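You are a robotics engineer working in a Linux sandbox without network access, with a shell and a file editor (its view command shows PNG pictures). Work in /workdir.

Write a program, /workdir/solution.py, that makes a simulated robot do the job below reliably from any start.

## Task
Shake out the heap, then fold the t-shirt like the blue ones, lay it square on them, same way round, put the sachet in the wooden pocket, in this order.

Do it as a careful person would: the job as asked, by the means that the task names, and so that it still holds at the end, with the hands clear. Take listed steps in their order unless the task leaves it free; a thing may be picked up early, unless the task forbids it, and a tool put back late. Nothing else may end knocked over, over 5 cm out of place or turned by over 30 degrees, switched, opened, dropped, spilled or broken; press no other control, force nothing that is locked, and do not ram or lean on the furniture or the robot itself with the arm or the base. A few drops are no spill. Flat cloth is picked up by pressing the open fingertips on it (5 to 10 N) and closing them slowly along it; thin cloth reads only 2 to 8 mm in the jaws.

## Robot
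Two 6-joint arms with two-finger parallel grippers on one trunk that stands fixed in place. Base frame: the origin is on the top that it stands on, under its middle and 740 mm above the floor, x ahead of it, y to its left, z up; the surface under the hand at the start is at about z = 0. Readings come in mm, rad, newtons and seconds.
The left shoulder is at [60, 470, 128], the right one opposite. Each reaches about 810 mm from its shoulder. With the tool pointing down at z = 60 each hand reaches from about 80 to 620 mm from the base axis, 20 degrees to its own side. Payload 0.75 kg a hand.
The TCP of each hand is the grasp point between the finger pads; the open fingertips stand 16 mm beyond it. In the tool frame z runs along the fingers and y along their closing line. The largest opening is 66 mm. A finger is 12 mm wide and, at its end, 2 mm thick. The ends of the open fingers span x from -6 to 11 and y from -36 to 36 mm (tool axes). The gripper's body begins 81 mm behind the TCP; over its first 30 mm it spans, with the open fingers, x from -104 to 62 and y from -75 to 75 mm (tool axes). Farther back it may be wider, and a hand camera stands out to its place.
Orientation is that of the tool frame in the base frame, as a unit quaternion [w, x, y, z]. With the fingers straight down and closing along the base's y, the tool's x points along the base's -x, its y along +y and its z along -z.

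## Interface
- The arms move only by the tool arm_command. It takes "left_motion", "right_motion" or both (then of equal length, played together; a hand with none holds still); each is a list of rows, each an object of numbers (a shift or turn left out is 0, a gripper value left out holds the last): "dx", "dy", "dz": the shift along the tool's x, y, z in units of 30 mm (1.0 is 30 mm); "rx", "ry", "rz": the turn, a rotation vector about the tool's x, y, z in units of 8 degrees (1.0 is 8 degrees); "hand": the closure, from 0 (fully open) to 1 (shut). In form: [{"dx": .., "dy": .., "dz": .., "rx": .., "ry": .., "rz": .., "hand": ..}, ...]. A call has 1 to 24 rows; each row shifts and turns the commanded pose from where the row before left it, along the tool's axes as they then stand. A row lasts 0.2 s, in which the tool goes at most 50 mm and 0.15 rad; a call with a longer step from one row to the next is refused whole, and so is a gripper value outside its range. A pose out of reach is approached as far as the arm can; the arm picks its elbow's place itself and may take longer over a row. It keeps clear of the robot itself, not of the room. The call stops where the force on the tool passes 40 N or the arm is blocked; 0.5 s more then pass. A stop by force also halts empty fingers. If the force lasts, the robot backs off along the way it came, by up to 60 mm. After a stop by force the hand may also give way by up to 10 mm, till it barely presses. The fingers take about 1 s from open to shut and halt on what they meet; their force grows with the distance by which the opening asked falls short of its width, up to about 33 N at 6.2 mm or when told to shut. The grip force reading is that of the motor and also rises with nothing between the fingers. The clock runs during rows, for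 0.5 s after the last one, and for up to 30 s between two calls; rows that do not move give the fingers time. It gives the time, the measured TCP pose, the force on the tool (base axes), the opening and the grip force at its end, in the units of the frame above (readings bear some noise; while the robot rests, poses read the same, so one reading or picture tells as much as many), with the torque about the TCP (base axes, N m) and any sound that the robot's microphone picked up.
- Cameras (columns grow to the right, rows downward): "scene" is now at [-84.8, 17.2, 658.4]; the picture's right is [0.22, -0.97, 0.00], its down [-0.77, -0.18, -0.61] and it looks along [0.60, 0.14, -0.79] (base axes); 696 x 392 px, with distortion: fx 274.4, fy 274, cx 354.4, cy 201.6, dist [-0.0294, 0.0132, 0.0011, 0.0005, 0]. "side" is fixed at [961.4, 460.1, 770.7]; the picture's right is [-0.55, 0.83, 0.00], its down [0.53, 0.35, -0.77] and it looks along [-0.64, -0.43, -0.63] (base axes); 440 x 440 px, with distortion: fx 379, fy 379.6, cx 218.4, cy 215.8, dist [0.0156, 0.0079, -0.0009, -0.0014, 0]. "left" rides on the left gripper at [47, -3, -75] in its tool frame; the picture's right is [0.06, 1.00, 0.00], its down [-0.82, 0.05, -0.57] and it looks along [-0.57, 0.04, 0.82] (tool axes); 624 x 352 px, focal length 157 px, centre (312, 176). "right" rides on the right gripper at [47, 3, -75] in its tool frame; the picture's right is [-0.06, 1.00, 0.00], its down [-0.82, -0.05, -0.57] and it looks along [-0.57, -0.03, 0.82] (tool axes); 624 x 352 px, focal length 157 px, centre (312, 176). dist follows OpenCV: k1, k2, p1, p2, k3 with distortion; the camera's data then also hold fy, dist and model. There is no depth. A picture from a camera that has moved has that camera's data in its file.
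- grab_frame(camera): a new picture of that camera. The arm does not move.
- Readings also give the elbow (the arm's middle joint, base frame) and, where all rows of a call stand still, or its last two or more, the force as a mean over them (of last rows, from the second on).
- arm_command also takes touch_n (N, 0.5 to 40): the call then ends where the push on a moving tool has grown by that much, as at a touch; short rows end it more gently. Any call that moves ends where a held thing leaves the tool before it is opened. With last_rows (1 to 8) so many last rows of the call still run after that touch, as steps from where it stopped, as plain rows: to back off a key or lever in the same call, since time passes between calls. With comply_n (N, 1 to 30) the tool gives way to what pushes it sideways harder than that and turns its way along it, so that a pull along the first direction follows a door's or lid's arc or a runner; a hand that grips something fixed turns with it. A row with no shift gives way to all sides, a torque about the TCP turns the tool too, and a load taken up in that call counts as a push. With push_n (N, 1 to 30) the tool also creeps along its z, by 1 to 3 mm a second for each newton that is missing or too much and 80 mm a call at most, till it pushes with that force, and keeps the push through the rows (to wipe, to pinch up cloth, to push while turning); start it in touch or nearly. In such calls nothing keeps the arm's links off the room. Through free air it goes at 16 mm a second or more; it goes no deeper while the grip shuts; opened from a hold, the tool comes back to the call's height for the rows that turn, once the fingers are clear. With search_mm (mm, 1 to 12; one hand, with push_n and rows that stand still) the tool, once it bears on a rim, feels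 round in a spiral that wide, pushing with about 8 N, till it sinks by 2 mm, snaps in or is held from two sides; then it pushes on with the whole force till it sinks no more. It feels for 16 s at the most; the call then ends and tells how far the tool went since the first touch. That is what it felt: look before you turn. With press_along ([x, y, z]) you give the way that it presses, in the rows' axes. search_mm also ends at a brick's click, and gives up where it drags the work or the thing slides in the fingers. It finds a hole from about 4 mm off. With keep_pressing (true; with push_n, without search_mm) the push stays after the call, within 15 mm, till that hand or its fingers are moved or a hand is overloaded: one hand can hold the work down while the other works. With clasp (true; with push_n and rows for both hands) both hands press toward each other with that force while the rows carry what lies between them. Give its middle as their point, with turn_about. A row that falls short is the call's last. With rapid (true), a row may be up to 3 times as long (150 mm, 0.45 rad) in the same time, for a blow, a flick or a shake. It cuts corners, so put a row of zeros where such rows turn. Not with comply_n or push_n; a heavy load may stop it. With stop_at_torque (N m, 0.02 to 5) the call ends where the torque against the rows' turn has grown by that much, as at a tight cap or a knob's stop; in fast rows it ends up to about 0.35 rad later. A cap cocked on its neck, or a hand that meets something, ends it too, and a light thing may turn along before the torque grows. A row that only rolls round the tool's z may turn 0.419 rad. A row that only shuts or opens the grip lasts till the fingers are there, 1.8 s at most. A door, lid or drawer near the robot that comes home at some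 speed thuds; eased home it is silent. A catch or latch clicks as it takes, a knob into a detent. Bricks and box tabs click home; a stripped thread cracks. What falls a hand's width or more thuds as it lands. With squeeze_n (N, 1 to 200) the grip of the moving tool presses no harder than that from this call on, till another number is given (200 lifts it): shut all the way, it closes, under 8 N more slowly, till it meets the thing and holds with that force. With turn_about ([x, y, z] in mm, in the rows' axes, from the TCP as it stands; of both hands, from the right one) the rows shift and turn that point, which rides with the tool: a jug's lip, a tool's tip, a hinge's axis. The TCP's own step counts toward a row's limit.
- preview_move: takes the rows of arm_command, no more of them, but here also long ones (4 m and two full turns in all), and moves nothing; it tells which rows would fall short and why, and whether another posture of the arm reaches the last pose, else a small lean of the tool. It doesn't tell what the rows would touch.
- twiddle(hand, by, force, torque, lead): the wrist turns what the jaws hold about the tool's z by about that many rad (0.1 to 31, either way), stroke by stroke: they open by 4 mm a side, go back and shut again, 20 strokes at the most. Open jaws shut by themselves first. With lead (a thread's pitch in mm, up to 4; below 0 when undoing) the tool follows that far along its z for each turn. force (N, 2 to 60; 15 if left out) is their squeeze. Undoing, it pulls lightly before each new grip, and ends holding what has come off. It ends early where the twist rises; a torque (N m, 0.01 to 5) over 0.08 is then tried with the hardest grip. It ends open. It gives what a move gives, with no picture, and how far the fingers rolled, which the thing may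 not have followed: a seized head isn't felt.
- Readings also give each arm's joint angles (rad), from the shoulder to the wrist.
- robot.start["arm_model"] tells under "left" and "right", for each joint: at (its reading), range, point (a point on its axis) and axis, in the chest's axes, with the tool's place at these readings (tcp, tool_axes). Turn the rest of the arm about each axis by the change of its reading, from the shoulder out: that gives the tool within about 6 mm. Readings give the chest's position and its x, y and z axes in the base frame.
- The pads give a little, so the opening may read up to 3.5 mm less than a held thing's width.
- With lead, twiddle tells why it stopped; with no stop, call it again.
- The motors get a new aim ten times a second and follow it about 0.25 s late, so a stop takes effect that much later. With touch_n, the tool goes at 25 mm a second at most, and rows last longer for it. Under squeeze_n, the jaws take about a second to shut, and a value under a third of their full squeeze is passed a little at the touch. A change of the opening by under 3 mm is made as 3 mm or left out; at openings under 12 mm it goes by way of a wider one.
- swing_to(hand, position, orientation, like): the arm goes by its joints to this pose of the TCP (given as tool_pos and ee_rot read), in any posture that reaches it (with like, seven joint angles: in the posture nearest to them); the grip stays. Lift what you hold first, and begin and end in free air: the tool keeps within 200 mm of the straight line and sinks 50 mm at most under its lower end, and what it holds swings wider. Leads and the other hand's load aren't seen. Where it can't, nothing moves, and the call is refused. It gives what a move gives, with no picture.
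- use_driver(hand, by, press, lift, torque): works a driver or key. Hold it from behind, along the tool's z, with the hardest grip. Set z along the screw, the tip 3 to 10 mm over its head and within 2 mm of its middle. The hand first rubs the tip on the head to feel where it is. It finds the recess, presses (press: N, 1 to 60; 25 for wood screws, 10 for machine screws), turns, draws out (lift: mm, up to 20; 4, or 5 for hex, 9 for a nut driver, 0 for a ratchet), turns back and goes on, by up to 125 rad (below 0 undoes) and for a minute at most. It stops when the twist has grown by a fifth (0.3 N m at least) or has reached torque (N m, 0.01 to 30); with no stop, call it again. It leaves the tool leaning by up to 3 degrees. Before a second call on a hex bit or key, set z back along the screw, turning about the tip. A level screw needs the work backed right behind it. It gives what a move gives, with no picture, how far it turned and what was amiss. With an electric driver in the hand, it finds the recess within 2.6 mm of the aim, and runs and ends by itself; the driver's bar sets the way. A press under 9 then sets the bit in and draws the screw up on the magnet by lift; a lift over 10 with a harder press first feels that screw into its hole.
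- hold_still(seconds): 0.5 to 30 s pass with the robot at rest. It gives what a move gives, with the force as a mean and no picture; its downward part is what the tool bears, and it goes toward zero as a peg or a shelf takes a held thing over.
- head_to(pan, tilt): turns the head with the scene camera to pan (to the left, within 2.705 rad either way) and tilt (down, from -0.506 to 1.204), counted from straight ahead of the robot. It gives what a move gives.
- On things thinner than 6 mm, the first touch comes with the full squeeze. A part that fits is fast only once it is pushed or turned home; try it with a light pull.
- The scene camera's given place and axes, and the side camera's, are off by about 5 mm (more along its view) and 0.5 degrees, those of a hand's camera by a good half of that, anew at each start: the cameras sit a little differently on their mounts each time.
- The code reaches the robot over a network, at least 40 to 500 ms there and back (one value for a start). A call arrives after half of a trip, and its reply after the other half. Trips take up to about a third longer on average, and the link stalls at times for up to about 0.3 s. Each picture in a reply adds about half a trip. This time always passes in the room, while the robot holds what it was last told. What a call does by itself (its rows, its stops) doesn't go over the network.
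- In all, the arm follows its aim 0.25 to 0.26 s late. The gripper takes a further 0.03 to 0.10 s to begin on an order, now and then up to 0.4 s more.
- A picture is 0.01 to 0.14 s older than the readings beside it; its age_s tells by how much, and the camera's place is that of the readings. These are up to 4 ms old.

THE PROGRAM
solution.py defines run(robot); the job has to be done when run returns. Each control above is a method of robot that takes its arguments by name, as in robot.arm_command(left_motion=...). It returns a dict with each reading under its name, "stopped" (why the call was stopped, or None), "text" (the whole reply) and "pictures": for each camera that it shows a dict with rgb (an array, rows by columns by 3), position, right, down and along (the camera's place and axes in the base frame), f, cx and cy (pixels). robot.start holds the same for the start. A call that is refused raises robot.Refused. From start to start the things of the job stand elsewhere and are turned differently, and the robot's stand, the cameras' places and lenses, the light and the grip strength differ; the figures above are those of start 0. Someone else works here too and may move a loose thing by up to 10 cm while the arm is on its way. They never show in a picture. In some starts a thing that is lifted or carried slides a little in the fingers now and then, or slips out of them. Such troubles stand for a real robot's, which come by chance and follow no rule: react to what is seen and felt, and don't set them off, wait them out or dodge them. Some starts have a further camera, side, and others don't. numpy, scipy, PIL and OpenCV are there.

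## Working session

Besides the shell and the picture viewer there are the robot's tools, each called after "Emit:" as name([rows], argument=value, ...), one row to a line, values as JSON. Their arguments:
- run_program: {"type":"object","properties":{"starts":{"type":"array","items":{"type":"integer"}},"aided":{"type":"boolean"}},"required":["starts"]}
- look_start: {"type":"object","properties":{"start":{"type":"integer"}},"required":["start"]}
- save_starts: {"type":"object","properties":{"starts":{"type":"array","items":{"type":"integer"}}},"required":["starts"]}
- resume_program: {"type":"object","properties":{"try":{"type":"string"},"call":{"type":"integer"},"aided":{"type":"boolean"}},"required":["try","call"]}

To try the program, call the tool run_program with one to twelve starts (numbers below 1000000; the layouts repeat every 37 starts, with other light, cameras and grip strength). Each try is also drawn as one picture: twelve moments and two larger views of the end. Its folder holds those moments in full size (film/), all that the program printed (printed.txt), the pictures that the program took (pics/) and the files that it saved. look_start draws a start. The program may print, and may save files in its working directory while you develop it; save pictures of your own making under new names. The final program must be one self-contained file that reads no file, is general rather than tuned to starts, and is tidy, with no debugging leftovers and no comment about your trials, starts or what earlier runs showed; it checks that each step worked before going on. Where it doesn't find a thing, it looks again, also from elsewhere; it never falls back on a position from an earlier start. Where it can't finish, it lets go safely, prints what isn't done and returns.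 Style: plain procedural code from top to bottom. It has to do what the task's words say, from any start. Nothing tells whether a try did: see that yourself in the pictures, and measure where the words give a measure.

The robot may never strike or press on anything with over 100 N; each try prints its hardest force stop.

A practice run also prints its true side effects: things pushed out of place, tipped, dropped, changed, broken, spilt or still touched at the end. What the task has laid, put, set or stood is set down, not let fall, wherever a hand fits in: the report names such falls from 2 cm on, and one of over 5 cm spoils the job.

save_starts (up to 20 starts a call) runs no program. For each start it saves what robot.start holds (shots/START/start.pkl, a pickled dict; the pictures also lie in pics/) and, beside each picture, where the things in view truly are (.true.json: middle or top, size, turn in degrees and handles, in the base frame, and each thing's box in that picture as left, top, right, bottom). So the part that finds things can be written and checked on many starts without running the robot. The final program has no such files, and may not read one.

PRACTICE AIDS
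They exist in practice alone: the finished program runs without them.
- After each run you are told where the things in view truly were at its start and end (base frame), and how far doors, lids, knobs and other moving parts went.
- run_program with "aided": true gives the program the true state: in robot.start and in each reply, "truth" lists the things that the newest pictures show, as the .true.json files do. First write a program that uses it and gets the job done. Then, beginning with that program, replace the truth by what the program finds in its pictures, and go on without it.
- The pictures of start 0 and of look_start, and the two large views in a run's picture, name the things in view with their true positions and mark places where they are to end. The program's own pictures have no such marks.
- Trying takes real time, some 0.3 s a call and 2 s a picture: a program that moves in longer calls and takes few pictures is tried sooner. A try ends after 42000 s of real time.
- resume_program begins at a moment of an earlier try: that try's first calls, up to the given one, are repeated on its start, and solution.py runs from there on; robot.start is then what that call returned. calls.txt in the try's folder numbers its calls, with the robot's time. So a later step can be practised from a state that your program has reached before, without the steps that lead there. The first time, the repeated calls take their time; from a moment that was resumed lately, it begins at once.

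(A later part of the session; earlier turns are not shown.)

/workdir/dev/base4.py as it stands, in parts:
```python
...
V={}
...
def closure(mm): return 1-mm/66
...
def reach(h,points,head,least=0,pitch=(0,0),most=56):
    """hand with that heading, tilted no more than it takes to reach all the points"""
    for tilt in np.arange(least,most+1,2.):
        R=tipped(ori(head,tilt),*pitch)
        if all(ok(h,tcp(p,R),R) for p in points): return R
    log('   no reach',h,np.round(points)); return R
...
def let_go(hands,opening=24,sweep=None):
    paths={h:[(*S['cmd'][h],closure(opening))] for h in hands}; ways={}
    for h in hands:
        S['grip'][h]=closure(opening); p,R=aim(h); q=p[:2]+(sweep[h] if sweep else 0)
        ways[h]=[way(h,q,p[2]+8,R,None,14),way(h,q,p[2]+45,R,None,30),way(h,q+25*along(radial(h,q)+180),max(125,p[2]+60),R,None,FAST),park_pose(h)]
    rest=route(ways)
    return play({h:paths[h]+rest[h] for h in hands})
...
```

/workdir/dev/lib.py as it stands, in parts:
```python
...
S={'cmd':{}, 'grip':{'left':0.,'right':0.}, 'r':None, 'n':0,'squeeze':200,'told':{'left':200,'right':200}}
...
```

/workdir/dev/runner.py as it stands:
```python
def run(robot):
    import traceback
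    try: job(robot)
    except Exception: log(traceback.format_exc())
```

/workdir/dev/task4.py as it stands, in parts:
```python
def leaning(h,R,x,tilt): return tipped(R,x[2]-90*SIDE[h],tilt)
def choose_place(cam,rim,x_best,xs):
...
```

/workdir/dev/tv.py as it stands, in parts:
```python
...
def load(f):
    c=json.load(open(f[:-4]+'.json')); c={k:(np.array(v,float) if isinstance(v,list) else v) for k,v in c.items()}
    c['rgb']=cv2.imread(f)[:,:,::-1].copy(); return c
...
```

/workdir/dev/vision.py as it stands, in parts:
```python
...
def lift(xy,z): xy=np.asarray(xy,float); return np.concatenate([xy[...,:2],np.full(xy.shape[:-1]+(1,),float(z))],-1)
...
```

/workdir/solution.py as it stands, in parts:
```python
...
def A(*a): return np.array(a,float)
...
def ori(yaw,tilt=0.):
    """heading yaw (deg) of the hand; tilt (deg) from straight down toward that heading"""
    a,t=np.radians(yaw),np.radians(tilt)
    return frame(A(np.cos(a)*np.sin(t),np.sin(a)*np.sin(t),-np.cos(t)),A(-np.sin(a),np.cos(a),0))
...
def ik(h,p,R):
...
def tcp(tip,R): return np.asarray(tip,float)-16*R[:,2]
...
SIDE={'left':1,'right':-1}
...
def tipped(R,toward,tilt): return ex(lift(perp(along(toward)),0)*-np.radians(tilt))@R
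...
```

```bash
    return all(turn_over(h,x,start[h],start[h]+flat[h]-now[h],line,G[h]['R'],top) for h,top in zip(HANDS,tops))
def fold_corners(shirt,x):
    now={h:A(V.get('cu',55),width_at(rim(shirt,x,h),V.get('cu',55))) for h in HANDS}
    return fold_sides(shirt,x,now,now,V.get('b4',16),V.get('l4',84),(7,7))
def cuff(shirt,x,h):
    P=rim(shirt,x,h); Q=P[(P[:,0]>235)&(P[:,0]<365)]; u=min(Q[Q[:,1]>Q[:,1].max()-3,0].mean()-V.get('su',16),325)
    return A(u,width_at(P,u))
def fold_sleeves(shirt,x,flat):
    now={h:cuff(shirt,x,h) for h in HANDS}
    flat={h:flat[h] if np.linalg.norm(flat[h]-now[h])<70 and now[h][1]>190 else now[h] for h in HANDS}
    return fold_sides(shirt,x,now,flat,V.get('b3',18),V.get('l3',87),(9,13))
def fold_hem(shirt,x):
    """fold the hem onto the shoulders and pinch both together; gives the frame, the length to the fold and to the collar"""
    x,P=measure_strip(shirt,x); top=P[np.abs(P[:,1])<80,0].max(); G={}; across={}; shoulders={}
    for h in HANDS:
        Q=rim(shirt,x,h); v=across[h]=np.clip(width_at(Q,Q[:,0].min()+25)-V.get('in5',17),60,82); line=Q[np.abs(Q[:,1]-v)<6,0]
        G[h]=hold(h,spot(x,h,line.min(),v),-along(x[2]),V.get('b5',22),tilt=28,pitch=V.get('p5',9)); shoulders[h]=np.median(line[line>300])
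    if not pinch(shirt,G,4.,6.): return None
    land=np.mean(list(shoulders.values()))-V.get('b6',33); yaw=V.get('yaw',0); log('   shoulders',shoulders,'across',across,'land',land,'top',top)
    start={h:to_frame(g['found'],x)[0]+g['bite'] for h,g in G.items()}; ways={}
    for h in HANDS:
        L=(land-start[h])/2; ways[h]=[]
        for a in np.radians([20,45,70,95,120,145,165]):
            r=L*(1-0.1*np.sin(2*a)**2-0.05*np.sin(a)); p=spot(x,h,land-L-r*np.cos(a),across[h])+S['bias'][h]; z=6+r*np.sin(a)
            ways[h].append(at(p,z,reach(h,[lift(p,z)],x[2]-90*SIDE[h],28),None,35))
    if not go(**ways): return None
    for h in HANDS:
        c=hand_view(h,5); c['seen']&=to_frame(GRID-S['bias'][h],x)[...,0]>land-4
        S['bias'][h]=match_view(h,c,shirt,spot(x,h,shoulders[h],across[h]))
    inner={h:spot(x,h,land,across[h])+S['bias'][h] for h in HANDS}; G={}
    for h in HANDS:
        out=along(x[2]+yaw*SIDE[h]); bite=np.clip((shoulders[h]-land)*np.cos(np.radians(yaw)),24,44)
        G[h]=hold(h,inner[h]+bite*out,out,bite,gap=V.get('g6',10),tilt=28,pitch=V.get('p6',8),follow=0.45)
    if not go(**{h:way(h,inner[h],24,aim(h)[1],None,15) for h in HANDS}): return None
    snap('side'); todo=dict(G)
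    for attempt in range(3):
        if press_shut({h:middle(g,g['edge']) for h,g in todo.items()},todo,5.,7): return None
        if not go(**{h:way(h,inner[h]-12*along(x[2]),55,G[h]['R'],None,25) for h in todo}): return None
        left={h:float(sample(hand_view(h,5)['yellow'],np.array([spot(x,h,shoulders[h]-du,across[h]+dv)+S['bias'][h] for du in(6,10,14) for dv in(-6,0,6)])).mean()) for h in todo}
        log('   left on the table',left); snap('side'); tr()
        todo={h:G[h] for h in todo if left[h]>0.5}
        if not todo: break
        for h,g in todo.items(): G[h]=todo[h]=hold(h,g['edge'],g['out'],g['bite']+3,gap=g['gap']+3,tilt=28,pitch=14,follow=0.45)
        if not go(**{h:way(h,inner[h],24,G[h]['R'],None,20) for h in todo}): return None
    return x,(land-np.mean(list(start.values())))/2,top-land
'''
new2='''def work_pose(board,strip,x):
    """a free place for the board, at which both hands reach the pile"""
    clear=signed_distance(strip); table=-signed_distance(S['table']); rim=board_rim(); best=None
    hand=place(A([365,175],[335,160]),x)
    for a in range(-50,11,5):
        spots=np.array([(x,y) for x in range(120,330,10) for y in range(100,460,10)],float); turned=lambda P:spots[:,None]+place(np.atleast_2d(P),A(0,0,a))
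        P=turned(rim); short=lambda d,least:np.maximum(least-d.min(1),0)
        cost=6*(short(sample(clear,P),24)+short(sample(table,P),-10)+short(np.linalg.norm(P-shoulder('left')[:2],axis=-1),135)+short(np.linalg.norm(P,axis=-1),80))
        Q=np.abs(to_frame(hand-spots[:,None],A(0,0,a))-A(PILE_AHEAD,0))-PILE/2
        cost+=3*short(Q.max(-1),32)+3*short(np.linalg.norm(turned(A(PILE_AHEAD-100,75))-shoulder('left')[:2],axis=-1),235)
        far=np.linalg.norm(turned(A([PILE_AHEAD+130,-75],[PILE_AHEAD-100,-75]))-shoulder('right')[:2],axis=-1)
        cost+=np.maximum(far-[700,660],0).sum(1)+0.04*np.linalg.norm(spots-board[:2],axis=1)+0.3*abs(a-board[2])+0.4*abs(a+10)
        i=cost.argmin()
        if best is None or cost[i]<best[0]: best=(cost[i],A(*spots[i],a),far[i])
    log('work pose',best); return best[1]
'''
slide=cut('board_truth','on_pile').replace("wall=A(-4,V.get('wall',61))","wall=A(-4,-61)").replace("match_board(hand_view(h,None),board)","match_board(hand_view(h,None),board,-1)").replace("grip(1.,[h],5,squeeze_n=40)","S['squeeze']=40; grip(1.,[h],5)").replace("grip(closure(26),[h],2)","S['squeeze']=200; grip(closure(26),[h],2)")
new3='''def on_pile(cam,pile):
    """how the yellow shirt lies on the pile: its collar end and far end, its middle at both, its width"""
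    P=to_frame(outline(find_shirt(cam,S['table'],PILE_TOP+12)),pile); collar=np.percentile(P[np.abs(P[:,1])<75,0],2); far=np.median(np.sort(P[np.abs(P[:,1])<45,0])[-25:])
    (l,_),(r,_)=side_line(P,far-150,far-25,1),side_line(P,far-150,far-25,-1); mid=(l+r)/2
    return dict(collar=collar,far=far,near_v=mid[0]-60*mid[1],far_v=mid[0]+100*mid[1],width=l[0]-r[0])
def lay_on_pile(x,hang,collar,pile):
    bias=dict(S['bias']); start={h:aim(h)[0][:2] for h in HANDS}
    v={h:to_frame(start[h]-bias[h],x)[1]+SIDE[h]*V.get('t6',2) for h in HANDS}; R={h:aim(h)[1] for h in HANDS}
    end=collar-(hang+collar)/2; edge=end+hang; log('   hang',hang,'collar',collar,'v',v)
    rise={h:[way(h,start[h]-du*along(x[2]),z,R[h]) for du,z in((20,100),(60,hang-15),(95,PILE_TOP+hang+35))] for h in HANDS}
    if not go(step=35,**rise): return False
    snap('side'); near=far=0.
    R={h:tipped(ori(pile[2]-90*SIDE[h],20 if h=='left' else 40),pile[2],V.get('p7',12)) for h in HANDS}
    def both(*points): return {h:[way(h,place(A(u,v[h]+dv),pile)+bias[h],PILE_TOP+z,R[h],None,pace) for u,dv,z,pace in points] for h in HANDS}
    def arc(a,r): return(edge-r*np.sin(np.radians(a)),far+(near-far)*a/90,6+r*np.cos(np.radians(a)),28)
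    over=V.get('over',14)
    for attempt in range(V.get('tries',2)):
        if not go(**both((edge+over,far,hang+35,35))): return False
        if attempt==0: snap('side')
        if not go(**both((edge+over-4,far,hang-12,20),arc(15,hang-14),arc(35,hang-12),arc(55,hang-10),arc(72,hang-7),(end+4,near,26,20))): return False
        show('laid'); m=on_pile(snap('scene'),pile); log('   on pile',{k:round(v,1) for k,v in m.items()}); tr(); snap('side')
        if attempt+1==V.get('tries',2) or max(abs(m['near_v']),abs(m['far_v']))<8 and m['far']>edge-10: break
        if not go(**both(arc(65,hang-8),arc(35,hang-8),arc(10,hang+10))): return False
        far-=np.clip(m['far_v'],-25,25); near-=np.clip(m['near_v'],-25,25); shift=np.clip(edge-m['far'],0,25); over+=shift
    if not go(**both((end,near,V.get('z6',8),12))): return False
    show('set'); let_go(HANDS,V.get('r6',34),{h:-along(pile[2])*V.get('sw6',36) for h in HANDS}); return True
'''
open('/workdir/dev/task4.py','w').write(head+new+board+new2+slide+new3+tail)
E
cat > dev/job4.py <<'E'
VAR={17:dict(cu=55,yaw=0,p6=8),4:dict(cu=30,yaw=25,p6=8,n2=0),6:dict(cu=80,yaw=0,p6=0,n2=0,p7=0),20:dict(cu=55,yaw=25,p6=0,sw1=20),27:dict(cu=30,yaw=0,p6=8,sw1=20,p7=0),21:dict(cu=80,yaw=25,p6=8,tense=5),5:dict(cu=55,yaw=0,p6=8,n2=0,sw1=20,b6=40,p7=22),32:dict(cu=55,yaw=25,p6=8,tense=5,p7=22,n2=0)}
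def job(robot):
    begin(robot); S['bias']={h:np.zeros(2) for h in HANDS}
    L=layout(); V.update(VAR.get(L,{})); log('layout',L,V)
    go(**{h:park_pose(h) for h in HANDS}); head(0,1.0)
    cam=snap('scene'); S['table']=find_table(cam); home=find_board(cam); board_truth()
    shirt=find_shirt(cam,S['table']); x=None
    for attempt in range(5):
        m=measure_flat(shirt); hem=find_hem(shirt); log('state',m and {k:np.round(v,2).tolist() for k,v in m.items()}); tr()
        if m and m['hem']<5 and m['cover']>0.93 and m['length']>385 and 285<m['width']<335 and abs(m['frame'][2])<45: x=m['frame']; break
        if attempt==4: return
        done=lay_from_hem(cam,shirt,hem[1],hem[2]) if hem and hem[0]<6.5 and m['area']>70000 else spread_heap(cam,shirt)
        if not done: show('failed'); let_go(HANDS)
        cam,shirt=look()
    flat={h:cuff(shirt,x,h) for h in HANDS}
    log('== corners',S['r']['time_s'])
    if not fold_corners(shirt,x): show('failed'); let_go(HANDS)
    cam,shirt=look(); tr()
    log('== sleeves',S['r']['time_s'])
    if not fold_sleeves(shirt,x,flat): show('failed'); let_go(HANDS)
    cam,shirt=look(); tr(); snap('side')
    board=find_board(cam,home); board=home if board is None else board; goal=work_pose(board,shirt,x)
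    log('== slide',S['r']['time_s'])
    if not slide_board(board,goal): show('failed'); let_go(['left'],50); return
    cam,shirt=look(); board=find_board(cam,goal); pile=find_pile(cam,board); log('== hem',S['r']['time_s'],pile,truth('folded blue t-shirt'))
    held=fold_hem(shirt,x)
    if held is None: show('failed'); let_go(HANDS); look(); return
    log('== lay',S['r']['time_s'])
    if not lay_on_pile(*held,pile): show('failed'); let_go(HANDS)
    cam=snap('scene'); tr(); snap('side'); log('   on pile',{k:round(v,1) for k,v in on_pile(cam,pile).items()})
    go(left=way('left',place(A(40,0),pile),220,ori(pile[2]),None,FAST)); snap('left')
    if V.get('all',0):
        board=find_board(cam,board); slide_board(board,home); log('stowed',stow_sachet(home)); snap('side'); tr()
E
cat > dev/dry5.py <<'E'
import sys,glob; sys.path.insert(0,'/workdir/dev')
from fake import *
from tv import load
import cv2
for n in map(int,sys.argv[1:]):
    spec=importlib.util.spec_from_file_location('sol','/workdir/solution.py'); m=importlib.util.module_from_spec(spec); spec.loader.exec_module(m)
    f=Fake(n); f.st['text']=''
    for h in('left','right'): f.st[h+'_grip_force']=30; f.st[h+'_force']=[0,0,11]
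    def lg(*a):
        if any(k in str(a[0]) for k in('reach','work','hang','shoulders','STOP')): print(*a)
    def sh(tag,hands=('left','right')):
        if tag in('down','set'): print('   ',tag,[(h,np.round(m.aim(h)[0]).tolist(),'tilt',round(np.degrees(np.arccos(-m.aim(h)[1][2,2]))),np.round(m.ik(h,*m.S['cmd'][h]),1).tolist()) for h in hands])
    m.show=sh; m.log=lg; m.begin(f); m.S['bias']={h:np.zeros(2) for h in m.HANDS}; m.V.update(m.VAR.get(n,{})); m.tr=lambda:None; print('=====',n,m.V)
    m.match_view=lambda *a:np.zeros(2); m.edge_along=lambda *a:None; m.board_truth=lambda:None
    cam=load(sorted(glob.glob(f'/workdir/runs/010_start{n}/pics/*_scene.png'))[1]); m.S['table']=m.find_table(cam); home=m.find_board(cam)
    m.go(**{h:m.park_pose(h) for h in m.HANDS}); T=[]
    m.spread_heap(cam,m.find_shirt(cam,m.S['table'])); T.append(f.t)
    def mask(half,x): poly=half+[(a,-b) for a,b in half[::-1]]; return cv2.fillPoly(np.zeros(m.GRID.shape[:2],np.uint8),[m.cells(m.place(np.array(poly,float),x)).round().astype(np.int32)],1)>0
    flat=[(0,158),(248,158),(245,195),(330,230),(385,135),(425,55),(412,0)]
    s=mask(flat,m.A(470,-55,180)); h=m.find_hem(s)
    m.lay_from_hem(cam,s,h[1],h[2]); T.append(f.t)
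    x=m.A(125,-55,0); s=mask(flat,x)
    m.fold_corners(s,x); T.append(f.t)
    m.fold_sleeves(s,x,{h:m.cuff(s,x,h) for h in m.HANDS}); T.append(f.t)
    strip=mask([(0,94),(400,94),(425,55)],x)
    goal=m.work_pose(home,strip,x); m.find_board=lambda cam,near:near; m.match_board=lambda cam,near,*a:near
    m.slide_board(home,goal); T.append(f.t); pile=m.pile_on(goal)
    hv=m.hand_view; m.hand_view=lambda h,z:dict(hv(h,z),yellow=np.zeros(m.GRID.shape[:2],bool))
    held=m.fold_hem(strip,x); T.append(f.t)
    m.on_pile=lambda *a:dict(collar=-114,far=114,near_v=10,far_v=0,width=190)
    m.lay_on_pile(*held,pile)
    print('start',n,'times',np.round(T+[f.t]),'calls',f.n)
E
dev/mk.sh dev/layouts.py dev/vision.py dev/base4.py dev/task4.py dev/job4.py dev/runner.py && python3 dev/dry5.py 17 4 6 20 27 21 5 32 2>&1 | cut -c1-260
```

```text
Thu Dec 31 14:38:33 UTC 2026
===== 17 {'cu': 55, 'yaw': 0, 'p6': 8}
    down [('left', [327.0, 167.0, -2.0], 'tilt', 24, [-0.8, 0.2, 2.2, -0.0, 0.3, 0.0]), ('right', [357.0, -53.0, -4.0], 'tilt', 24, [1.0, 0.4, 1.8, 0.0, 0.5, -0.0])]
    down [('left', [464.0, 89.0, -5.0], 'tilt', 15, [-0.7, 0.7, 1.2, -0.3, 1.1, 1.0]), ('right', [464.0, -197.0, -5.0], 'tilt', 15, [0.5, 0.5, 1.5, 0.3, 1.0, -1.2])]
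    down [('left', [180.0, 102.0, -3.0], 'tilt', 4, [-1.2, 0.3, 2.0, -0.0, 0.8, -1.2]), ('right', [179.0, -210.0, -2.0], 'tilt', 4, [1.1, 0.0, 2.4, 0.0, 0.7, 1.1])]
    down [('left', [435.0, 166.0, -4.0], 'tilt', 4, [-0.7, 0.6, 1.5, -0.1, 1.0, -0.6]), ('right', [436.0, -275.0, -4.0], 'tilt', 4, [0.4, 0.4, 1.8, 0.1, 0.9, 0.4])]
work pose (np.float64(8.252627780047124), array([150., 230., -10.]), array([687.03087646, 631.53392422]))
   no reach right [[ 124. -131.   -8.]
 [ 124. -119.   50.]]
   unreachable? right [ 129. -144.   51.] [ 1.25866745 -0.07308078  2.76560608  2.80848277  0.55152475  3.12393465]
   unreachable? right [ 129. -144.   27.] [1.25866745 0.06272167 2.77596357 2.8694461  0.69112936 3.04915311]
   unreachable? right [ 129. -146.    8.] [1.25770487 0.17165444 2.78107758 2.89965339 0.80150979 3.00680335]
    down [('left', [130.0, 24.0, -2.0], 'tilt', 29, [-1.5, 0.3, 2.1, 0.3, 0.3, -0.1]), ('right', [130.0, -132.0, -1.0], 'tilt', 56, [1.3, 0.2, 2.8, 2.9, 0.8, 3.0])]
   shoulders {'left': np.float64(410.05817668540806), 'right': np.float64(410.64254990243967)} across {'left': np.float64(77.0), 'right': np.float64(77.0)} land 377.35036329392386 top 425.0
    down [('left', [523.0, 24.0, -4.0], 'tilt', 49, [-0.5, 1.0, 1.0, -0.9, 1.0, 1.4]), ('right', [523.0, -132.0, -3.0], 'tilt', 29, [0.5, 0.8, 1.1, 0.5, 1.2, -1.3])]
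   hang 178.17518164696193 collar 47.64963670607614 v {'left': np.float64(79.0), 'right': np.float64(-79.0)}
    set [('left', [272.0, 277.0, 58.0], 'tilt', 23, [-0.6, -0.3, 2.5, -0.4, 0.7, 1.5]), ('right', [244.0, 121.0, 58.0], 'tilt', 41, [1.3, 0.6, 1.5, -0.3, 0.4, 0.0])]
start 17 times [ 23.  44.  63.  85.  97. 119. 141.] calls 61
===== 4 {'cu': 30, 'yaw': 25, 'p6': 8, 'n2': 0}
    down [('left', [203.0, 83.0, -3.0], 'tilt', 24, [-1.2, 0.2, 2.2, -0.1, 0.3, 0.1]), ('right', [373.0, -31.0, -4.0], 'tilt', 24, [0.9, 0.5, 1.6, 0.0, 0.6, -0.0])]
    down [('left', [464.0, 89.0, -5.0], 'tilt', 15, [-0.7, 0.7, 1.2, -0.3, 1.1, 1.0]), ('right', [464.0, -197.0, -5.0], 'tilt', 15, [0.5, 0.5, 1.5, 0.3, 1.0, -1.2])]
    down [('left', [155.0, 102.0, -3.0], 'tilt', 4, [-1.3, 0.3, 2.0, -0.0, 0.8, -1.3]), ('right', [154.0, -210.0, -2.0], 'tilt', 4, [1.2, -0.0, 2.4, 0.0, 0.7, 1.2])]
    down [('left', [435.0, 166.0, -4.0], 'tilt', 4, [-0.7, 0.6, 1.5, -0.1, 1.0, -0.6]), ('right', [436.0, -275.0, -4.0], 'tilt', 4, [0.4, 0.4, 1.8, 0.1, 0.9, 0.4])]
work pose (np.float64(8.825372584338812), array([150., 230., -10.]), array([687.03087646, 631.53392422]))
   no reach right [[ 124. -131.   -8.]
 [ 124. -119.   50.]]
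   unreachable? right [ 129. -144.   51.] [ 1.25866745 -0.07308078  2.76560608  2.80848277  0.55152475  3.12393465]
   unreachable? right [ 129. -144.   27.] [1.25866745 0.06272167 2.77596357 2.8694461  0.69112936 3.04915311]
   unreachable? right [ 129. -146.    8.] [1.25770487 0.17165444 2.78107758 2.89965339 0.80150979 3.00680335]
    down [('left', [130.0, 24.0, -2.0], 'tilt', 29, [-1.5, 0.3, 2.1, 0.3, 0.3, -0.1]), ('right', [130.0, -132.0, -1.0], 'tilt', 56, [1.3, 0.2, 2.8, 2.9, 0.8, 3.0])]
   shoulders {'left': np.float64(410.05817668540806), 'right': np.float64(410.64254990243967)} across {'left': np.float64(77.0), 'right': np.float64(77.0)} land 377.35036329392386 top 425.0
    down [('left', [519.0, 32.0, -3.0], 'tilt', 29, [-0.6, 0.9, 1.0, -0.4, 0.9, 0.7]), ('right', [519.0, -140.0, -3.0], 'tilt', 29, [0.5, 0.7, 1.4, 0.5, 0.8, -0.9])]
   hang 178.17518164696193 collar 47.64963670607614 v {'left': np.float64(79.0), 'right': np.float64(-79.0)}
    set [('left', [272.0, 277.0, 58.0], 'tilt', 23, [-0.6, -0.3, 2.5, -0.4, 0.7, 1.5]), ('right', [244.0, 121.0, 58.0], 'tilt', 41, [1.3, 0.6, 1.5, -0.3, 0.4, 0.0])]
start 4 times [ 23.  42.  62.  84.  96. 117. 139.] calls 60
===== 6 {'cu': 80, 'yaw': 0, 'p6': 0, 'n2': 0, 'p7': 0}
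    down [('left', [195.0, 105.0, -2.0], 'tilt', 24, [-1.2, 0.1, 2.3, 0.1, 0.3, -0.2]), ('right', [361.0, -43.0, -4.0], 'tilt', 24, [1.0, 0.5, 1.7, -0.0, 0.5, 0.0])]
    down [('left', [464.0, 89.0, -5.0], 'tilt', 15, [-0.7, 0.7, 1.2, -0.3, 1.1, 1.0]), ('right', [464.0, -197.0, -5.0], 'tilt', 15, [0.5, 0.5, 1.5, 0.3, 1.0, -1.2])]
    down [('left', [204.0, 102.0, -3.0], 'tilt', 4, [-1.2, 0.3, 1.9, -0.0, 0.8, -1.2]), ('right', [204.0, -210.0, -2.0], 'tilt', 4, [1.0, 0.0, 2.3, 0.1, 0.7, 1.0])]
    down [('left', [435.0, 166.0, -4.0], 'tilt', 4, [-0.7, 0.6, 1.5, -0.1, 1.0, -0.6]), ('right', [436.0, -275.0, -4.0], 'tilt', 4, [0.4, 0.4, 1.8, 0.1, 0.9, 0.4])]
work pose (np.float64(9.970578758480464), array([150., 230., -10.]), array([687.03087646, 631.53392422]))
   no reach right [[ 124. -131.   -8.]
 [ 124. -119.   50.]]
   unreachable? right [ 129. -144.   51.] [ 1.25866745 -0.07308078  2.76560608  2.80848277  0.55152475  3.12393465]
   unreachable? right [ 129. -144.   27.] [1.25866745 0.06272167 2.77596357 2.8694461  0.69112936 3.04915311]
   unreachable? right [ 129. -146.    8.] [1.25770487 0.17165444 2.78107758 2.89965339 0.80150979 3.00680335]
    down [('left', [130.0, 24.0, -2.0], 'tilt', 29, [-1.5, 0.3, 2.1, 0.3, 0.3, -0.1]), ('right', [130.0, -132.0, -1.0], 'tilt', 56, [1.3, 0.2, 2.8, 2.9, 0.8, 3.0])]
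   shoulders {'left': np.float64(410.05817668540806), 'right': np.float64(410.64254990243967)} across {'left': np.float64(77.0), 'right': np.float64(77.0)} land 377.35036329392386 top 425.0
    down [('left', [523.0, 24.0, -4.0], 'tilt', 38, [-0.6, 0.9, 1.0, -0.7, 1.0, 1.3]), ('right', [523.0, -132.0, -3.0], 'tilt', 28, [0.5, 0.7, 1.3, 0.5, 1.0, -1.4])]
   hang 178.17518164696193 collar 47.64963670607614 v {'left': np.float64(79.0), 'right': np.float64(-79.0)}
    set [('left', [272.0, 277.0, 58.0], 'tilt', 20, [-0.5, -0.2, 2.4, -0.4, 0.9, 1.5]), ('right', [244.0, 121.0, 58.0], 'tilt', 40, [1.2, 0.6, 1.4, 0.2, 0.5, -0.3])]
start 6 times [ 23.  42.  62.  84.  95. 117. 139.] calls 60
===== 20 {'cu': 55, 'yaw': 25, 'p6': 0, 'sw1': 20}
    down [('left', [371.0, 203.0, -2.0], 'tilt', 24, [-0.7, 0.2, 2.2, 0.1, 0.3, -0.1]), ('right', [542.0, 58.0, -7.0], 'tilt', 44, [0.8, 1.0, 0.9, 0.0, 0.5, 0.0])]
    down [('left', [464.0, 89.0, -5.0], 'tilt', 15, [-0.7, 0.7, 1.2, -0.3, 1.1, 1.0]), ('right', [464.0, -197.0, -5.0], 'tilt', 15, [0.5, 0.5, 1.5, 0.3, 1.0, -1.2])]
    down [('left', [180.0, 102.0, -3.0], 'tilt', 4, [-1.2, 0.3, 2.0, -0.0, 0.8, -1.2]), ('right', [179.0, -210.0, -2.0], 'tilt', 4, [1.1, 0.0, 2.4, 0.0, 0.7, 1.1])]
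    down [('left', [435.0, 166.0, -4.0], 'tilt', 4, [-0.7, 0.6, 1.5, -0.1, 1.0, -0.6]), ('right', [436.0, -275.0, -4.0], 'tilt', 4, [0.4, 0.4, 1.8, 0.1, 0.9, 0.4])]
work pose (np.float64(19.327480984538887), array([150., 230., -10.]), array([687.03087646, 631.53392422]))
   no reach right [[ 124. -131.   -8.]
 [ 124. -119.   50.]]
   unreachable? right [ 129. -144.   51.] [ 1.25866745 -0.07308078  2.76560608  2.80848277  0.55152475  3.12393465]
   unreachable? right [ 129. -144.   27.] [1.25866745 0.06272167 2.77596357 2.8694461  0.69112936 3.04915311]
   unreachable? right [ 129. -146.    8.] [1.25770487 0.17165444 2.78107758 2.89965339 0.80150979 3.00680335]
    down [('left', [130.0, 24.0, -2.0], 'tilt', 29, [-1.5, 0.3, 2.1, 0.3, 0.3, -0.1]), ('right', [130.0, -132.0, -1.0], 'tilt', 56, [1.3, 0.2, 2.8, 2.9, 0.8, 3.0])]
   shoulders {'left': np.float64(410.05817668540806), 'right': np.float64(410.64254990243967)} across {'left': np.float64(77.0), 'right': np.float64(77.0)} land 377.35036329392386 top 425.0
    down [('left', [519.0, 32.0, -3.0], 'tilt', 28, [-0.7, 0.8, 1.1, -0.3, 0.8, 0.6]), ('right', [519.0, -140.0, -3.0], 'tilt', 28, [0.5, 0.6, 1.5, 0.4, 0.7, -0.9])]
   hang 178.17518164696193 collar 47.64963670607614 v {'left': np.float64(79.0), 'right': np.float64(-79.0)}
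    set [('left', [272.0, 277.0, 58.0], 'tilt', 23, [-0.6, -0.3, 2.5, -0.4, 0.7, 1.5]), ('right', [244.0, 121.0, 58.0], 'tilt', 41, [1.3, 0.6, 1.5, -0.3, 0.4, 0.0])]
start 20 times [ 24.  45.  64.  87. 100. 121. 144.] calls 61
===== 27 {'cu': 30, 'yaw': 0, 'p6': 8, 'sw1': 20, 'p7': 0}
    down [('left', [445.0, 223.0, -3.0], 'tilt', 24, [-0.6, 0.3, 2.0, 0.0, 0.4, -0.0]), ('right', [558.0, 46.0, -7.0], 'tilt', 44, [0.8, 1.0, 0.9, -0.0, 0.5, 0.0])]
    down [('left', [464.0, 89.0, -5.0], 'tilt', 15, [-0.7, 0.7, 1.2, -0.3, 1.1, 1.0]), ('right', [464.0, -197.0, -5.0], 'tilt', 15, [0.5, 0.5, 1.5, 0.3, 1.0, -1.2])]
    down [('left', [155.0, 102.0, -3.0], 'tilt', 4, [-1.3, 0.3, 2.0, -0.0, 0.8, -1.3]), ('right', [154.0, -210.0, -2.0], 'tilt', 4, [1.2, -0.0, 2.4, 0.0, 0.7, 1.2])]
    down [('left', [435.0, 166.0, -4.0], 'tilt', 4, [-0.7, 0.6, 1.5, -0.1, 1.0, -0.6]), ('right', [436.0, -275.0, -4.0], 'tilt', 4, [0.4, 0.4, 1.8, 0.1, 0.9, 0.4])]
work pose (np.float64(20.33143863425734), array([150., 230., -10.]), array([687.03087646, 631.53392422]))
   no reach right [[ 124. -131.   -8.]
 [ 124. -119.   50.]]
   unreachable? right [ 129. -144.   51.] [ 1.25866745 -0.07308078  2.76560608  2.80848277  0.55152475  3.12393465]
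   unreachable? right [ 129. -144.   27.] [1.25866745 0.06272167 2.77596357 2.8694461  0.69112936 3.04915311]
   unreachable? right [ 129. -146.    8.] [1.25770487 0.17165444 2.78107758 2.89965339 0.80150979 3.00680335]
    down [('left', [130.0, 24.0, -2.0], 'tilt', 29, [-1.5, 0.3, 2.1, 0.3, 0.3, -0.1]), ('right', [130.0, -132.0, -1.0], 'tilt', 56, [1.3, 0.2, 2.8, 2.9, 0.8, 3.0])]
   shoulders {'left': np.float64(410.05817668540806), 'right': np.float64(410.64254990243967)} across {'left': np.float64(77.0), 'right': np.float64(77.0)} land 377.35036329392386 top 425.0
    down [('left', [523.0, 24.0, -4.0], 'tilt', 49, [-0.5, 1.0, 1.0, -0.9, 1.0, 1.4]), ('right', [523.0, -132.0, -3.0], 'tilt', 29, [0.5, 0.8, 1.1, 0.5, 1.2, -1.3])]
   hang 178.17518164696193 collar 47.64963670607614 v {'left': np.float64(79.0), 'right': np.float64(-79.0)}
    set [('left', [272.0, 277.0, 58.0], 'tilt', 20, [-0.5, -0.2, 2.4, -0.4, 0.9, 1.5]), ('right', [244.0, 121.0, 58.0], 'tilt', 40, [1.2, 0.6, 1.4, 0.2, 0.5, -0.3])]
start 27 times [ 24.  45.  64.  87. 100. 122. 144.] calls 61
===== 21 {'cu': 80, 'yaw': 25, 'p6': 8, 'tense': 5}
    down [('left', [279.0, 151.0, -2.0], 'tilt', 24, [-1.0, 0.1, 2.3, 0.1, 0.3, -0.2]), ('right', [391.0, -49.0, -4.0], 'tilt', 24, [0.9, 0.5, 1.7, 0.0, 0.6, -0.0])]
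    down [('left', [464.0, 89.0, -5.0], 'tilt', 15, [-0.7, 0.7, 1.2, -0.3, 1.1, 1.0]), ('right', [464.0, -197.0, -5.0], 'tilt', 15, [0.5, 0.5, 1.5, 0.3, 1.0, -1.2])]
    down [('left', [204.0, 102.0, -3.0], 'tilt', 4, [-1.2, 0.3, 1.9, -0.0, 0.8, -1.2]), ('right', [204.0, -210.0, -2.0], 'tilt', 4, [1.0, 0.0, 2.3, 0.1, 0.7, 1.0])]
    down [('left', [435.0, 166.0, -4.0], 'tilt', 4, [-0.7, 0.6, 1.5, -0.1, 1.0, -0.6]), ('right', [436.0, -275.0, -4.0], 'tilt', 4, [0.4, 0.4, 1.8, 0.1, 0.9, 0.4])]
work pose (np.float64(10.879789315792145), array([150., 230., -10.]), array([687.03087646, 631.53392422]))
   no reach right [[ 124. -131.   -8.]
 [ 124. -119.   50.]]
   unreachable? right [ 129. -144.   51.] [ 1.25866745 -0.07308078  2.76560608  2.80848277  0.55152475  3.12393465]
   unreachable? right [ 129. -144.   27.] [1.25866745 0.06272167 2.77596357 2.8694461  0.69112936 3.04915311]
   unreachable? right [ 129. -146.    8.] [1.25770487 0.17165444 2.78107758 2.89965339 0.80150979 3.00680335]
    down [('left', [130.0, 24.0, -2.0], 'tilt', 29, [-1.5, 0.3, 2.1, 0.3, 0.3, -0.1]), ('right', [130.0, -132.0, -1.0], 'tilt', 56, [1.3, 0.2, 2.8, 2.9, 0.8, 3.0])]
   shoulders {'left': np.float64(410.05817668540806), 'right': np.float64(410.64254990243967)} across {'left': np.float64(77.0), 'right': np.float64(77.0)} land 377.35036329392386 top 425.0
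    down [('left', [519.0, 32.0, -3.0], 'tilt', 29, [-0.6, 0.9, 1.0, -0.4, 0.9, 0.7]), ('right', [519.0, -140.0, -3.0], 'tilt', 29, [0.5, 0.7, 1.4, 0.5, 0.8, -0.9])]
   hang 178.17518164696193 collar 47.64963670607614 v {'left': np.float64(79.0), 'right': np.float64(-79.0)}
    set [('left', [272.0, 277.0, 58.0], 'tilt', 23, [-0.6, -0.3, 2.5, -0.4, 0.7, 1.5]), ('right', [244.0, 121.0, 58.0], 'tilt', 41, [1.3, 0.6, 1.5, -0.3, 0.4, 0.0])]
start 21 times [ 23.  44.  63.  86.  97. 119. 141.] calls 61
===== 5 {'cu': 55, 'yaw': 0, 'p6': 8, 'n2': 0, 'sw1': 20, 'b6': 40, 'p7': 22}
    down [('left', [389.0, 73.0, -4.0], 'tilt', 24, [-0.9, 0.5, 1.7, 0.1, 0.5, -0.2]), ('right', [542.0, -27.0, -6.0], 'tilt', 28, [0.7, 0.9, 1.0, 0.0, 0.8, -0.0])]
    down [('left', [464.0, 89.0, -5.0], 'tilt', 15, [-0.7, 0.7, 1.2, -0.3, 1.1, 1.0]), ('right', [464.0, -197.0, -5.0], 'tilt', 15, [0.5, 0.5, 1.5, 0.3, 1.0, -1.2])]
    down [('left', [180.0, 102.0, -3.0], 'tilt', 4, [-1.2, 0.3, 2.0, -0.0, 0.8, -1.2]), ('right', [179.0, -210.0, -2.0], 'tilt', 4, [1.1, 0.0, 2.4, 0.0, 0.7, 1.1])]
    down [('left', [435.0, 166.0, -4.0], 'tilt', 4, [-0.7, 0.6, 1.5, -0.1, 1.0, -0.6]), ('right', [436.0, -275.0, -4.0], 'tilt', 4, [0.4, 0.4, 1.8, 0.1, 0.9, 0.4])]
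work pose (np.float64(17.747136502152483), array([150., 230., -10.]), array([687.03087646, 631.53392422]))
   no reach right [[ 124. -131.   -8.]
 [ 124. -119.   50.]]
   unreachable? right [ 129. -144.   51.] [ 1.25866745 -0.07308078  2.76560608  2.80848277  0.55152475  3.12393465]
   unreachable? right [ 129. -144.   27.] [1.25866745 0.06272167 2.77596357 2.8694461  0.69112936 3.04915311]
   unreachable? right [ 129. -146.    8.] [1.25770487 0.17165444 2.78107758 2.89965339 0.80150979 3.00680335]
    down [('left', [130.0, 24.0, -2.0], 'tilt', 29, [-1.5, 0.3, 2.1, 0.3, 0.3, -0.1]), ('right', [130.0, -132.0, -1.0], 'tilt', 56, [1.3, 0.2, 2.8, 2.9, 0.8, 3.0])]
   shoulders {'left': np.float64(410.05817668540806), 'right': np.float64(410.64254990243967)} across {'left': np.float64(77.0), 'right': np.float64(77.0)} land 370.35036329392386 top 425.0
    down [('left', [519.0, 24.0, -4.0], 'tilt', 49, [-0.5, 1.0, 1.0, -0.9, 1.0, 1.4]), ('right', [519.0, -132.0, -3.0], 'tilt', 29, [0.5, 0.8, 1.1, 0.5, 1.2, -1.3])]
   hang 174.67518164696193 collar 54.64963670607614 v {'left': np.float64(79.0), 'right': np.float64(-79.0)}
    set [('left', [277.0, 276.0, 58.0], 'tilt', 29, [-0.6, -0.4, 2.6, -0.4, 0.5, 1.5]), ('right', [249.0, 120.0, 58.0], 'tilt', 45, [1.3, 0.6, 1.5, -0.7, 0.4, 0.3])]
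start 5 times [ 24.  43.  63.  85.  98. 119. 142.] calls 60
===== 32 {'cu': 55, 'yaw': 25, 'p6': 8, 'tense': 5, 'p7': 22, 'n2': 0}
    down [('left', [375.0, 95.0, -4.0], 'tilt', 24, [-0.9, 0.4, 1.9, 0.1, 0.5, -0.2]), ('right', [484.0, -81.0, -5.0], 'tilt', 24, [0.7, 0.6, 1.4, 0.0, 0.7, -0.0])]
    down [('left', [464.0, 89.0, -5.0], 'tilt', 15, [-0.7, 0.7, 1.2, -0.3, 1.1, 1.0]), ('right', [464.0, -197.0, -5.0], 'tilt', 15, [0.5, 0.5, 1.5, 0.3, 1.0, -1.2])]
    down [('left', [180.0, 102.0, -3.0], 'tilt', 4, [-1.2, 0.3, 2.0, -0.0, 0.8, -1.2]), ('right', [179.0, -210.0, -2.0], 'tilt', 4, [1.1, 0.0, 2.4, 0.0, 0.7, 1.1])]
    down [('left', [435.0, 166.0, -4.0], 'tilt', 4, [-0.7, 0.6, 1.5, -0.1, 1.0, -0.6]), ('right', [436.0, -275.0, -4.0], 'tilt', 4, [0.4, 0.4, 1.8, 0.1, 0.9, 0.4])]
work pose (np.float64(11.917422868358752), array([150., 230., -10.]), array([687.03087646, 631.53392422]))
   no reach right [[ 124. -131.   -8.]
 [ 124. -119.   50.]]
   unreachable? right [ 129. -144.   51.] [ 1.25866745 -0.07308078  2.76560608  2.80848277  0.55152475  3.12393465]
   unreachable? right [ 129. -144.   27.] [1.25866745 0.06272167 2.77596357 2.8694461  0.69112936 3.04915311]
   unreachable? right [ 129. -146.    8.] [1.25770487 0.17165444 2.78107758 2.89965339 0.80150979 3.00680335]
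    down [('left', [130.0, 24.0, -2.0], 'tilt', 29, [-1.5, 0.3, 2.1, 0.3, 0.3, -0.1]), ('right', [130.0, -132.0, -1.0], 'tilt', 56, [1.3, 0.2, 2.8, 2.9, 0.8, 3.0])]
   shoulders {'left': np.float64(410.05817668540806), 'right': np.float64(410.64254990243967)} across {'left': np.float64(77.0), 'right': np.float64(77.0)} land 377.35036329392386 top 425.0
    down [('left', [519.0, 32.0, -3.0], 'tilt', 29, [-0.6, 0.9, 1.0, -0.4, 0.9, 0.7]), ('right', [519.0, -140.0, -3.0], 'tilt', 29, [0.5, 0.7, 1.4, 0.5, 0.8, -0.9])]
   hang 178.17518164696193 collar 47.64963670607614 v {'left': np.float64(79.0), 'right': np.float64(-79.0)}
    set [('left', [272.0, 277.0, 58.0], 'tilt', 29, [-0.6, -0.4, 2.6, -0.4, 0.5, 1.5]), ('right', [244.0, 121.0, 58.0], 'tilt', 45, [1.4, 0.6, 1.5, -0.7, 0.4, 0.4])]
start 32 times [ 23.  42.  62.  84.  96. 117. 140.] calls 60
```

```bash
cd /workdir; python3 - <<'E'
import pickle,numpy as np
s=pickle.load(open('shots/0/start.pkl','rb'))
for j in s['arm_model']['right']['joints'] if 'joints' in s['arm_model']['right'] else [s['arm_model']['right']]: print(j)
import sys; sys.path.insert(0,'dev')
import solution as m
for x in(110,130,150):
  for h,y in(('left',22),('right',-132)):
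    for t,p in((28,0),(28,9),(22,9),(16,9),(34,9)):
        R=m.tipped(m.ori(-90*m.SIDE[h],t),0,p); print(x,h,t,p,np.round(m.ik(h,m.tcp(m.A(x,y,0),R),R),2),np.round(m.ik(h,m.tcp(m.A(x,y,50),R),R),2))
E
```

```text
{'at': [0.9149, 0.34924, 0.0, 1.065, -0.00052, 1.73887, 0.91246], 'range': [[-3.05433, 3.05433], [-1.81514, 1.22173], [0.0, 0.0], [0.03491, 3.10669], [-3.05433, 3.05433], [-1.8326, 2.19911], [-3.05433, 3.05433]], 'point': [[60.0, -470.0, -48.0], [60.0, -470.0, 0.0], [60.0, -470.0, 0.0], [156.7, -344.3, 261.6], [277.2, -187.7, 292.8], [337.4, -109.5, 308.4], [336.7, -110.4, 203.6]], 'axis': [[0.0, 0.0, 1.0], [-0.7925, 0.6098, 0.0], [0.0, 0.0, 0.0], [-0.7925, 0.6098, 0.0], [0.6024, 0.7828, 0.156], [-0.7925, 0.6099, -0.0005], [-0.0066, -0.0094, -0.9999]], 'slides': [False, False, False, False, False, False, False], 'tcp': [336.2, -111.3, 108.6], 'tool_axes': [[-1.0, -0.0015, 0.0058], [-0.0015, 1.0, -0.0094], [-0.0058, -0.0094, -0.9999]]}
110 left 28 0 [-1.43  0.27  2.08 -0.22  0.31  0.34] [-1.43  0.16  2.03 -0.15  0.47  0.26]
110 left 28 9 [-1.51  0.27  2.1   0.38  0.3  -0.24] [-1.51  0.15  2.05  0.26  0.45 -0.11]
110 left 22 9 [-1.52  0.29  2.01  0.29  0.46 -0.15] [-1.52  0.19  1.95  0.22  0.61 -0.08]
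110 left 16 9 [-1.53  0.33  1.91  0.24  0.62 -0.11] [-1.53  0.24  1.86  0.2   0.77 -0.06]
110 left 34 9 [-1.5   0.25  2.18  0.71  0.14 -0.57] [-1.5   0.13  2.14  0.33  0.29 -0.17]
110 right 28 0 [ 1.36 -0.    2.49  0.5   0.2  -0.68] [ 1.36 -0.16  2.43  0.25  0.4  -0.41]
110 right 28 9 [ 1.49 -0.01  2.51 -0.61  0.17  0.46] [ 1.49 -0.16  2.45 -0.27  0.37  0.11]
110 right 22 9 [ 1.5   0.01  2.43 -0.38  0.33  0.23] [ 1.5  -0.13  2.36 -0.24  0.52  0.08]
110 right 16 9 [ 1.51  0.05  2.34 -0.29  0.48  0.16] [ 1.51 -0.08  2.28 -0.22  0.66  0.07]
110 right 34 9 [ 1.47 -0.01  2.58 -2.01  0.08  1.83] [ 1.47 -0.19  2.53 -0.35  0.21  0.17]
130 left 28 0 [-1.37  0.28  2.07 -0.29  0.33  0.45] [-1.37  0.17  2.02 -0.2   0.48  0.36]
130 left 28 9 [-1.46  0.27  2.09  0.3   0.29 -0.11] [-1.46  0.16  2.04  0.19  0.44 -0.  ]
130 left 22 9 [-1.47  0.3   2.    0.24  0.45 -0.06] [-1.47  0.2   1.95  0.19  0.6   0.  ]
130 left 16 9 [-1.47  0.34  1.91  0.21  0.62 -0.04] [-1.47  0.24  1.85  0.18  0.76  0.01]
130 left 34 9 [-1.44  0.25  2.17  0.5   0.12 -0.3 ] [-1.44  0.13  2.13  0.21  0.28 -0.01]
130 right 28 0 [ 1.28  0.01  2.47  0.62  0.23 -0.86] [ 1.28 -0.14  2.41  0.33  0.42 -0.56]
130 right 28 9 [ 1.4  -0.    2.5  -0.4   0.15  0.17] [ 1.4  -0.16  2.44 -0.17  0.36 -0.07]
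130 right 22 9 [ 1.42  0.02  2.42 -0.29  0.31  0.08] [ 1.42 -0.12  2.35 -0.18  0.51 -0.04]
130 right 16 9 [ 1.44  0.05  2.34 -0.25  0.46  0.05] [ 1.44 -0.07  2.27 -0.19  0.65 -0.02]
130 right 34 9 [ 1.38 -0.01  2.57 -2.59  0.04  2.35] [ 1.38 -0.18  2.52 -0.11  0.2  -0.14]
150 left 28 0 [-1.32  0.29  2.05 -0.35  0.35  0.56] [-1.32  0.18  2.   -0.25  0.5   0.45]
150 left 28 9 [-1.4   0.28  2.08  0.2   0.28  0.03] [-1.4   0.17  2.03  0.13  0.44  0.11]
150 left 22 9 [-1.41  0.3   1.99  0.19  0.45  0.03] [-1.41  0.2   1.94  0.15  0.6   0.08]
150 left 16 9 [-1.42  0.34  1.9   0.19  0.61  0.03] [-1.42  0.25  1.84  0.16  0.76  0.07]
150 left 34 9 [-1.38  0.26  2.16  0.21  0.11  0.03] [-1.38  0.14  2.12  0.09  0.28  0.16]
150 right 28 0 [ 1.21  0.03  2.45  0.69  0.26 -1.  ] [ 1.21 -0.12  2.39  0.4   0.44 -0.69]
150 right 28 9 [ 1.32  0.01  2.48 -0.13  0.14 -0.16] [ 1.32 -0.14  2.42 -0.05  0.35 -0.24]
150 right 22 9 [ 1.35  0.03  2.4  -0.2   0.3  -0.08] [ 1.35 -0.11  2.34 -0.12  0.5  -0.16]
150 right 16 9 [ 1.37  0.06  2.32 -0.21  0.46 -0.05] [ 1.37 -0.06  2.26 -0.15  0.64 -0.12]
150 right 34 9 [ 1.29  0.    2.56  2.38  0.04 -2.7 ] [ 1.29 -0.17  2.5   0.14  0.2  -0.46]
```

```bash
cd /workdir; python3 - <<'E'
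t=open('dev/task4.py').read()
t=t.replace("V.get('b5',22),tilt=28,","V.get('b5',22),tilt=LEAN[h],").replace("reach(h,[lift(p,z)],x[2]-90*SIDE[h],28),None,35","reach(h,[lift(p,z)],x[2]-90*SIDE[h],LEAN[h]),None,35")
t=t.replace("def leaning(","LEAN={'left':30,'right':22}\ndef leaning(").replace("V.get('yaw',0)","V.get('yaw',25)")
t=t.replace("ori(pile[2]-90*SIDE[h],20 if","ori(pile[2]-(90+V.get('y7',0))*SIDE[h],20 if")
open('dev/task4.py','w').write(t)
b=open('dev/base4.py').read()
b=b.replace("paths={h:[(*S['cmd'][h],closure(opening))] for h in hands}; ways={}","paths={h:[(*S['cmd'][h],closure(max(14,S['r'][h+'_gripper_width']+8) if sweep else opening))] for h in hands}; ways={}")
open('dev/base4.py','w').write(b)
j=open('dev/job4.py').read()
j="VAR={17:dict(cu=55,yaw=12,p6=6),4:dict(cu=30,n2=0,y7=20),6:dict(cu=80,p6=0,n2=0,p7=0),20:dict(cu=55,p6=14,sw1=20,y7=20,p7=22),27:dict(cu=30,yaw=35,sw1=20,p7=0,y7=20),21:dict(cu=80,tense=5),5:dict(cu=55,n2=0,sw1=20,b6=40,p7=22),32:dict(cu=55,tense=5,n2=0,y7=20,b6=27)}\n"+j.split('\n',1)[1]
open('dev/job4.py','w').write(j)
E
dev/mk.sh dev/layouts.py dev/vision.py dev/base4.py dev/task4.py dev/job4.py dev/runner.py && python3 dev/dry5.py 17 4 20 27 2>&1 | cut -c1-260 | grep -v "tilt', \(4\|15\|24\),"
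```

```text
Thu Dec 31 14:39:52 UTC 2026
===== 17 {'cu': 55, 'yaw': 12, 'p6': 6}
work pose (np.float64(8.252627780047124), array([150., 230., -10.]), array([687.03087646, 631.53392422]))
   shoulders {'left': np.float64(410.05817668540806), 'right': np.float64(410.64254990243967)} across {'left': np.float64(77.0), 'right': np.float64(77.0)} land 377.35036329392386 top 425.0
    down [('left', [522.0, 28.0, -4.0], 'tilt', 34, [-0.6, 0.9, 1.0, -0.6, 0.9, 1.0]), ('right', [522.0, -136.0, -3.0], 'tilt', 29, [0.5, 0.7, 1.3, 0.5, 1.0, -1.1])]
   hang 178.17518164696193 collar 47.64963670607614 v {'left': np.float64(79.0), 'right': np.float64(-79.0)}
    set [('left', [272.0, 277.0, 58.0], 'tilt', 23, [-0.6, -0.3, 2.5, -0.4, 0.7, 1.5]), ('right', [244.0, 121.0, 58.0], 'tilt', 41, [1.3, 0.6, 1.5, -0.3, 0.4, 0.0])]
start 17 times [ 23.  44.  63.  85.  97. 118. 141.] calls 61
===== 4 {'cu': 30, 'n2': 0, 'y7': 20}
work pose (np.float64(8.825372584338812), array([150., 230., -10.]), array([687.03087646, 631.53392422]))
   shoulders {'left': np.float64(410.05817668540806), 'right': np.float64(410.64254990243967)} across {'left': np.float64(77.0), 'right': np.float64(77.0)} land 377.35036329392386 top 425.0
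    down [('left', [519.0, 32.0, -3.0], 'tilt', 29, [-0.6, 0.9, 1.0, -0.4, 0.9, 0.7]), ('right', [519.0, -140.0, -3.0], 'tilt', 29, [0.5, 0.7, 1.4, 0.5, 0.8, -0.9])]
   hang 178.17518164696193 collar 47.64963670607614 v {'left': np.float64(79.0), 'right': np.float64(-79.0)}
    set [('left', [272.0, 277.0, 58.0], 'tilt', 19, [-0.5, -0.2, 2.4, -0.4, 0.8, 1.8]), ('right', [244.0, 121.0, 58.0], 'tilt', 37, [1.2, 0.6, 1.4, 0.3, 0.6, -0.8])]
start 4 times [ 23.  42.  62.  84.  96. 117. 139.] calls 60
===== 20 {'cu': 55, 'p6': 14, 'sw1': 20, 'y7': 20, 'p7': 22}
work pose (np.float64(19.327480984538887), array([150., 230., -10.]), array([687.03087646, 631.53392422]))
   shoulders {'left': np.float64(410.05817668540806), 'right': np.float64(410.64254990243967)} across {'left': np.float64(77.0), 'right': np.float64(77.0)} land 377.35036329392386 top 425.0
    down [('left', [519.0, 32.0, -3.0], 'tilt', 33, [-0.6, 0.9, 1.0, -0.6, 1.0, 0.7]), ('right', [519.0, -140.0, -3.0], 'tilt', 31, [0.4, 0.7, 1.3, 0.6, 0.9, -1.0])]
   hang 178.17518164696193 collar 47.64963670607614 v {'left': np.float64(79.0), 'right': np.float64(-79.0)}
start 20 times [ 24.  45.  64.  87. 100. 121. 144.] calls 61
===== 27 {'cu': 30, 'yaw': 35, 'sw1': 20, 'p7': 0, 'y7': 20}
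work pose (np.float64(20.33143863425734), array([150., 230., -10.]), array([687.03087646, 631.53392422]))
   shoulders {'left': np.float64(410.05817668540806), 'right': np.float64(410.64254990243967)} across {'left': np.float64(77.0), 'right': np.float64(77.0)} land 377.35036329392386 top 425.0
    down [('left', [516.0, 35.0, -3.0], 'tilt', 29, [-0.7, 0.8, 1.1, -0.4, 0.8, 0.4]), ('right', [516.0, -143.0, -3.0], 'tilt', 29, [0.5, 0.6, 1.5, 0.5, 0.7, -0.8])]
   hang 178.17518164696193 collar 47.64963670607614 v {'left': np.float64(79.0), 'right': np.float64(-79.0)}
    set [('left', [272.0, 277.0, 58.0], 'tilt', 20, [-0.5, -0.1, 2.3, -0.4, 1.0, 1.8]), ('right', [244.0, 121.0, 58.0], 'tilt', 40, [1.1, 0.6, 1.3, 0.6, 0.7, -1.0])]
start 27 times [ 24.  45.  64.  87. 100. 122. 145.] calls 61
```

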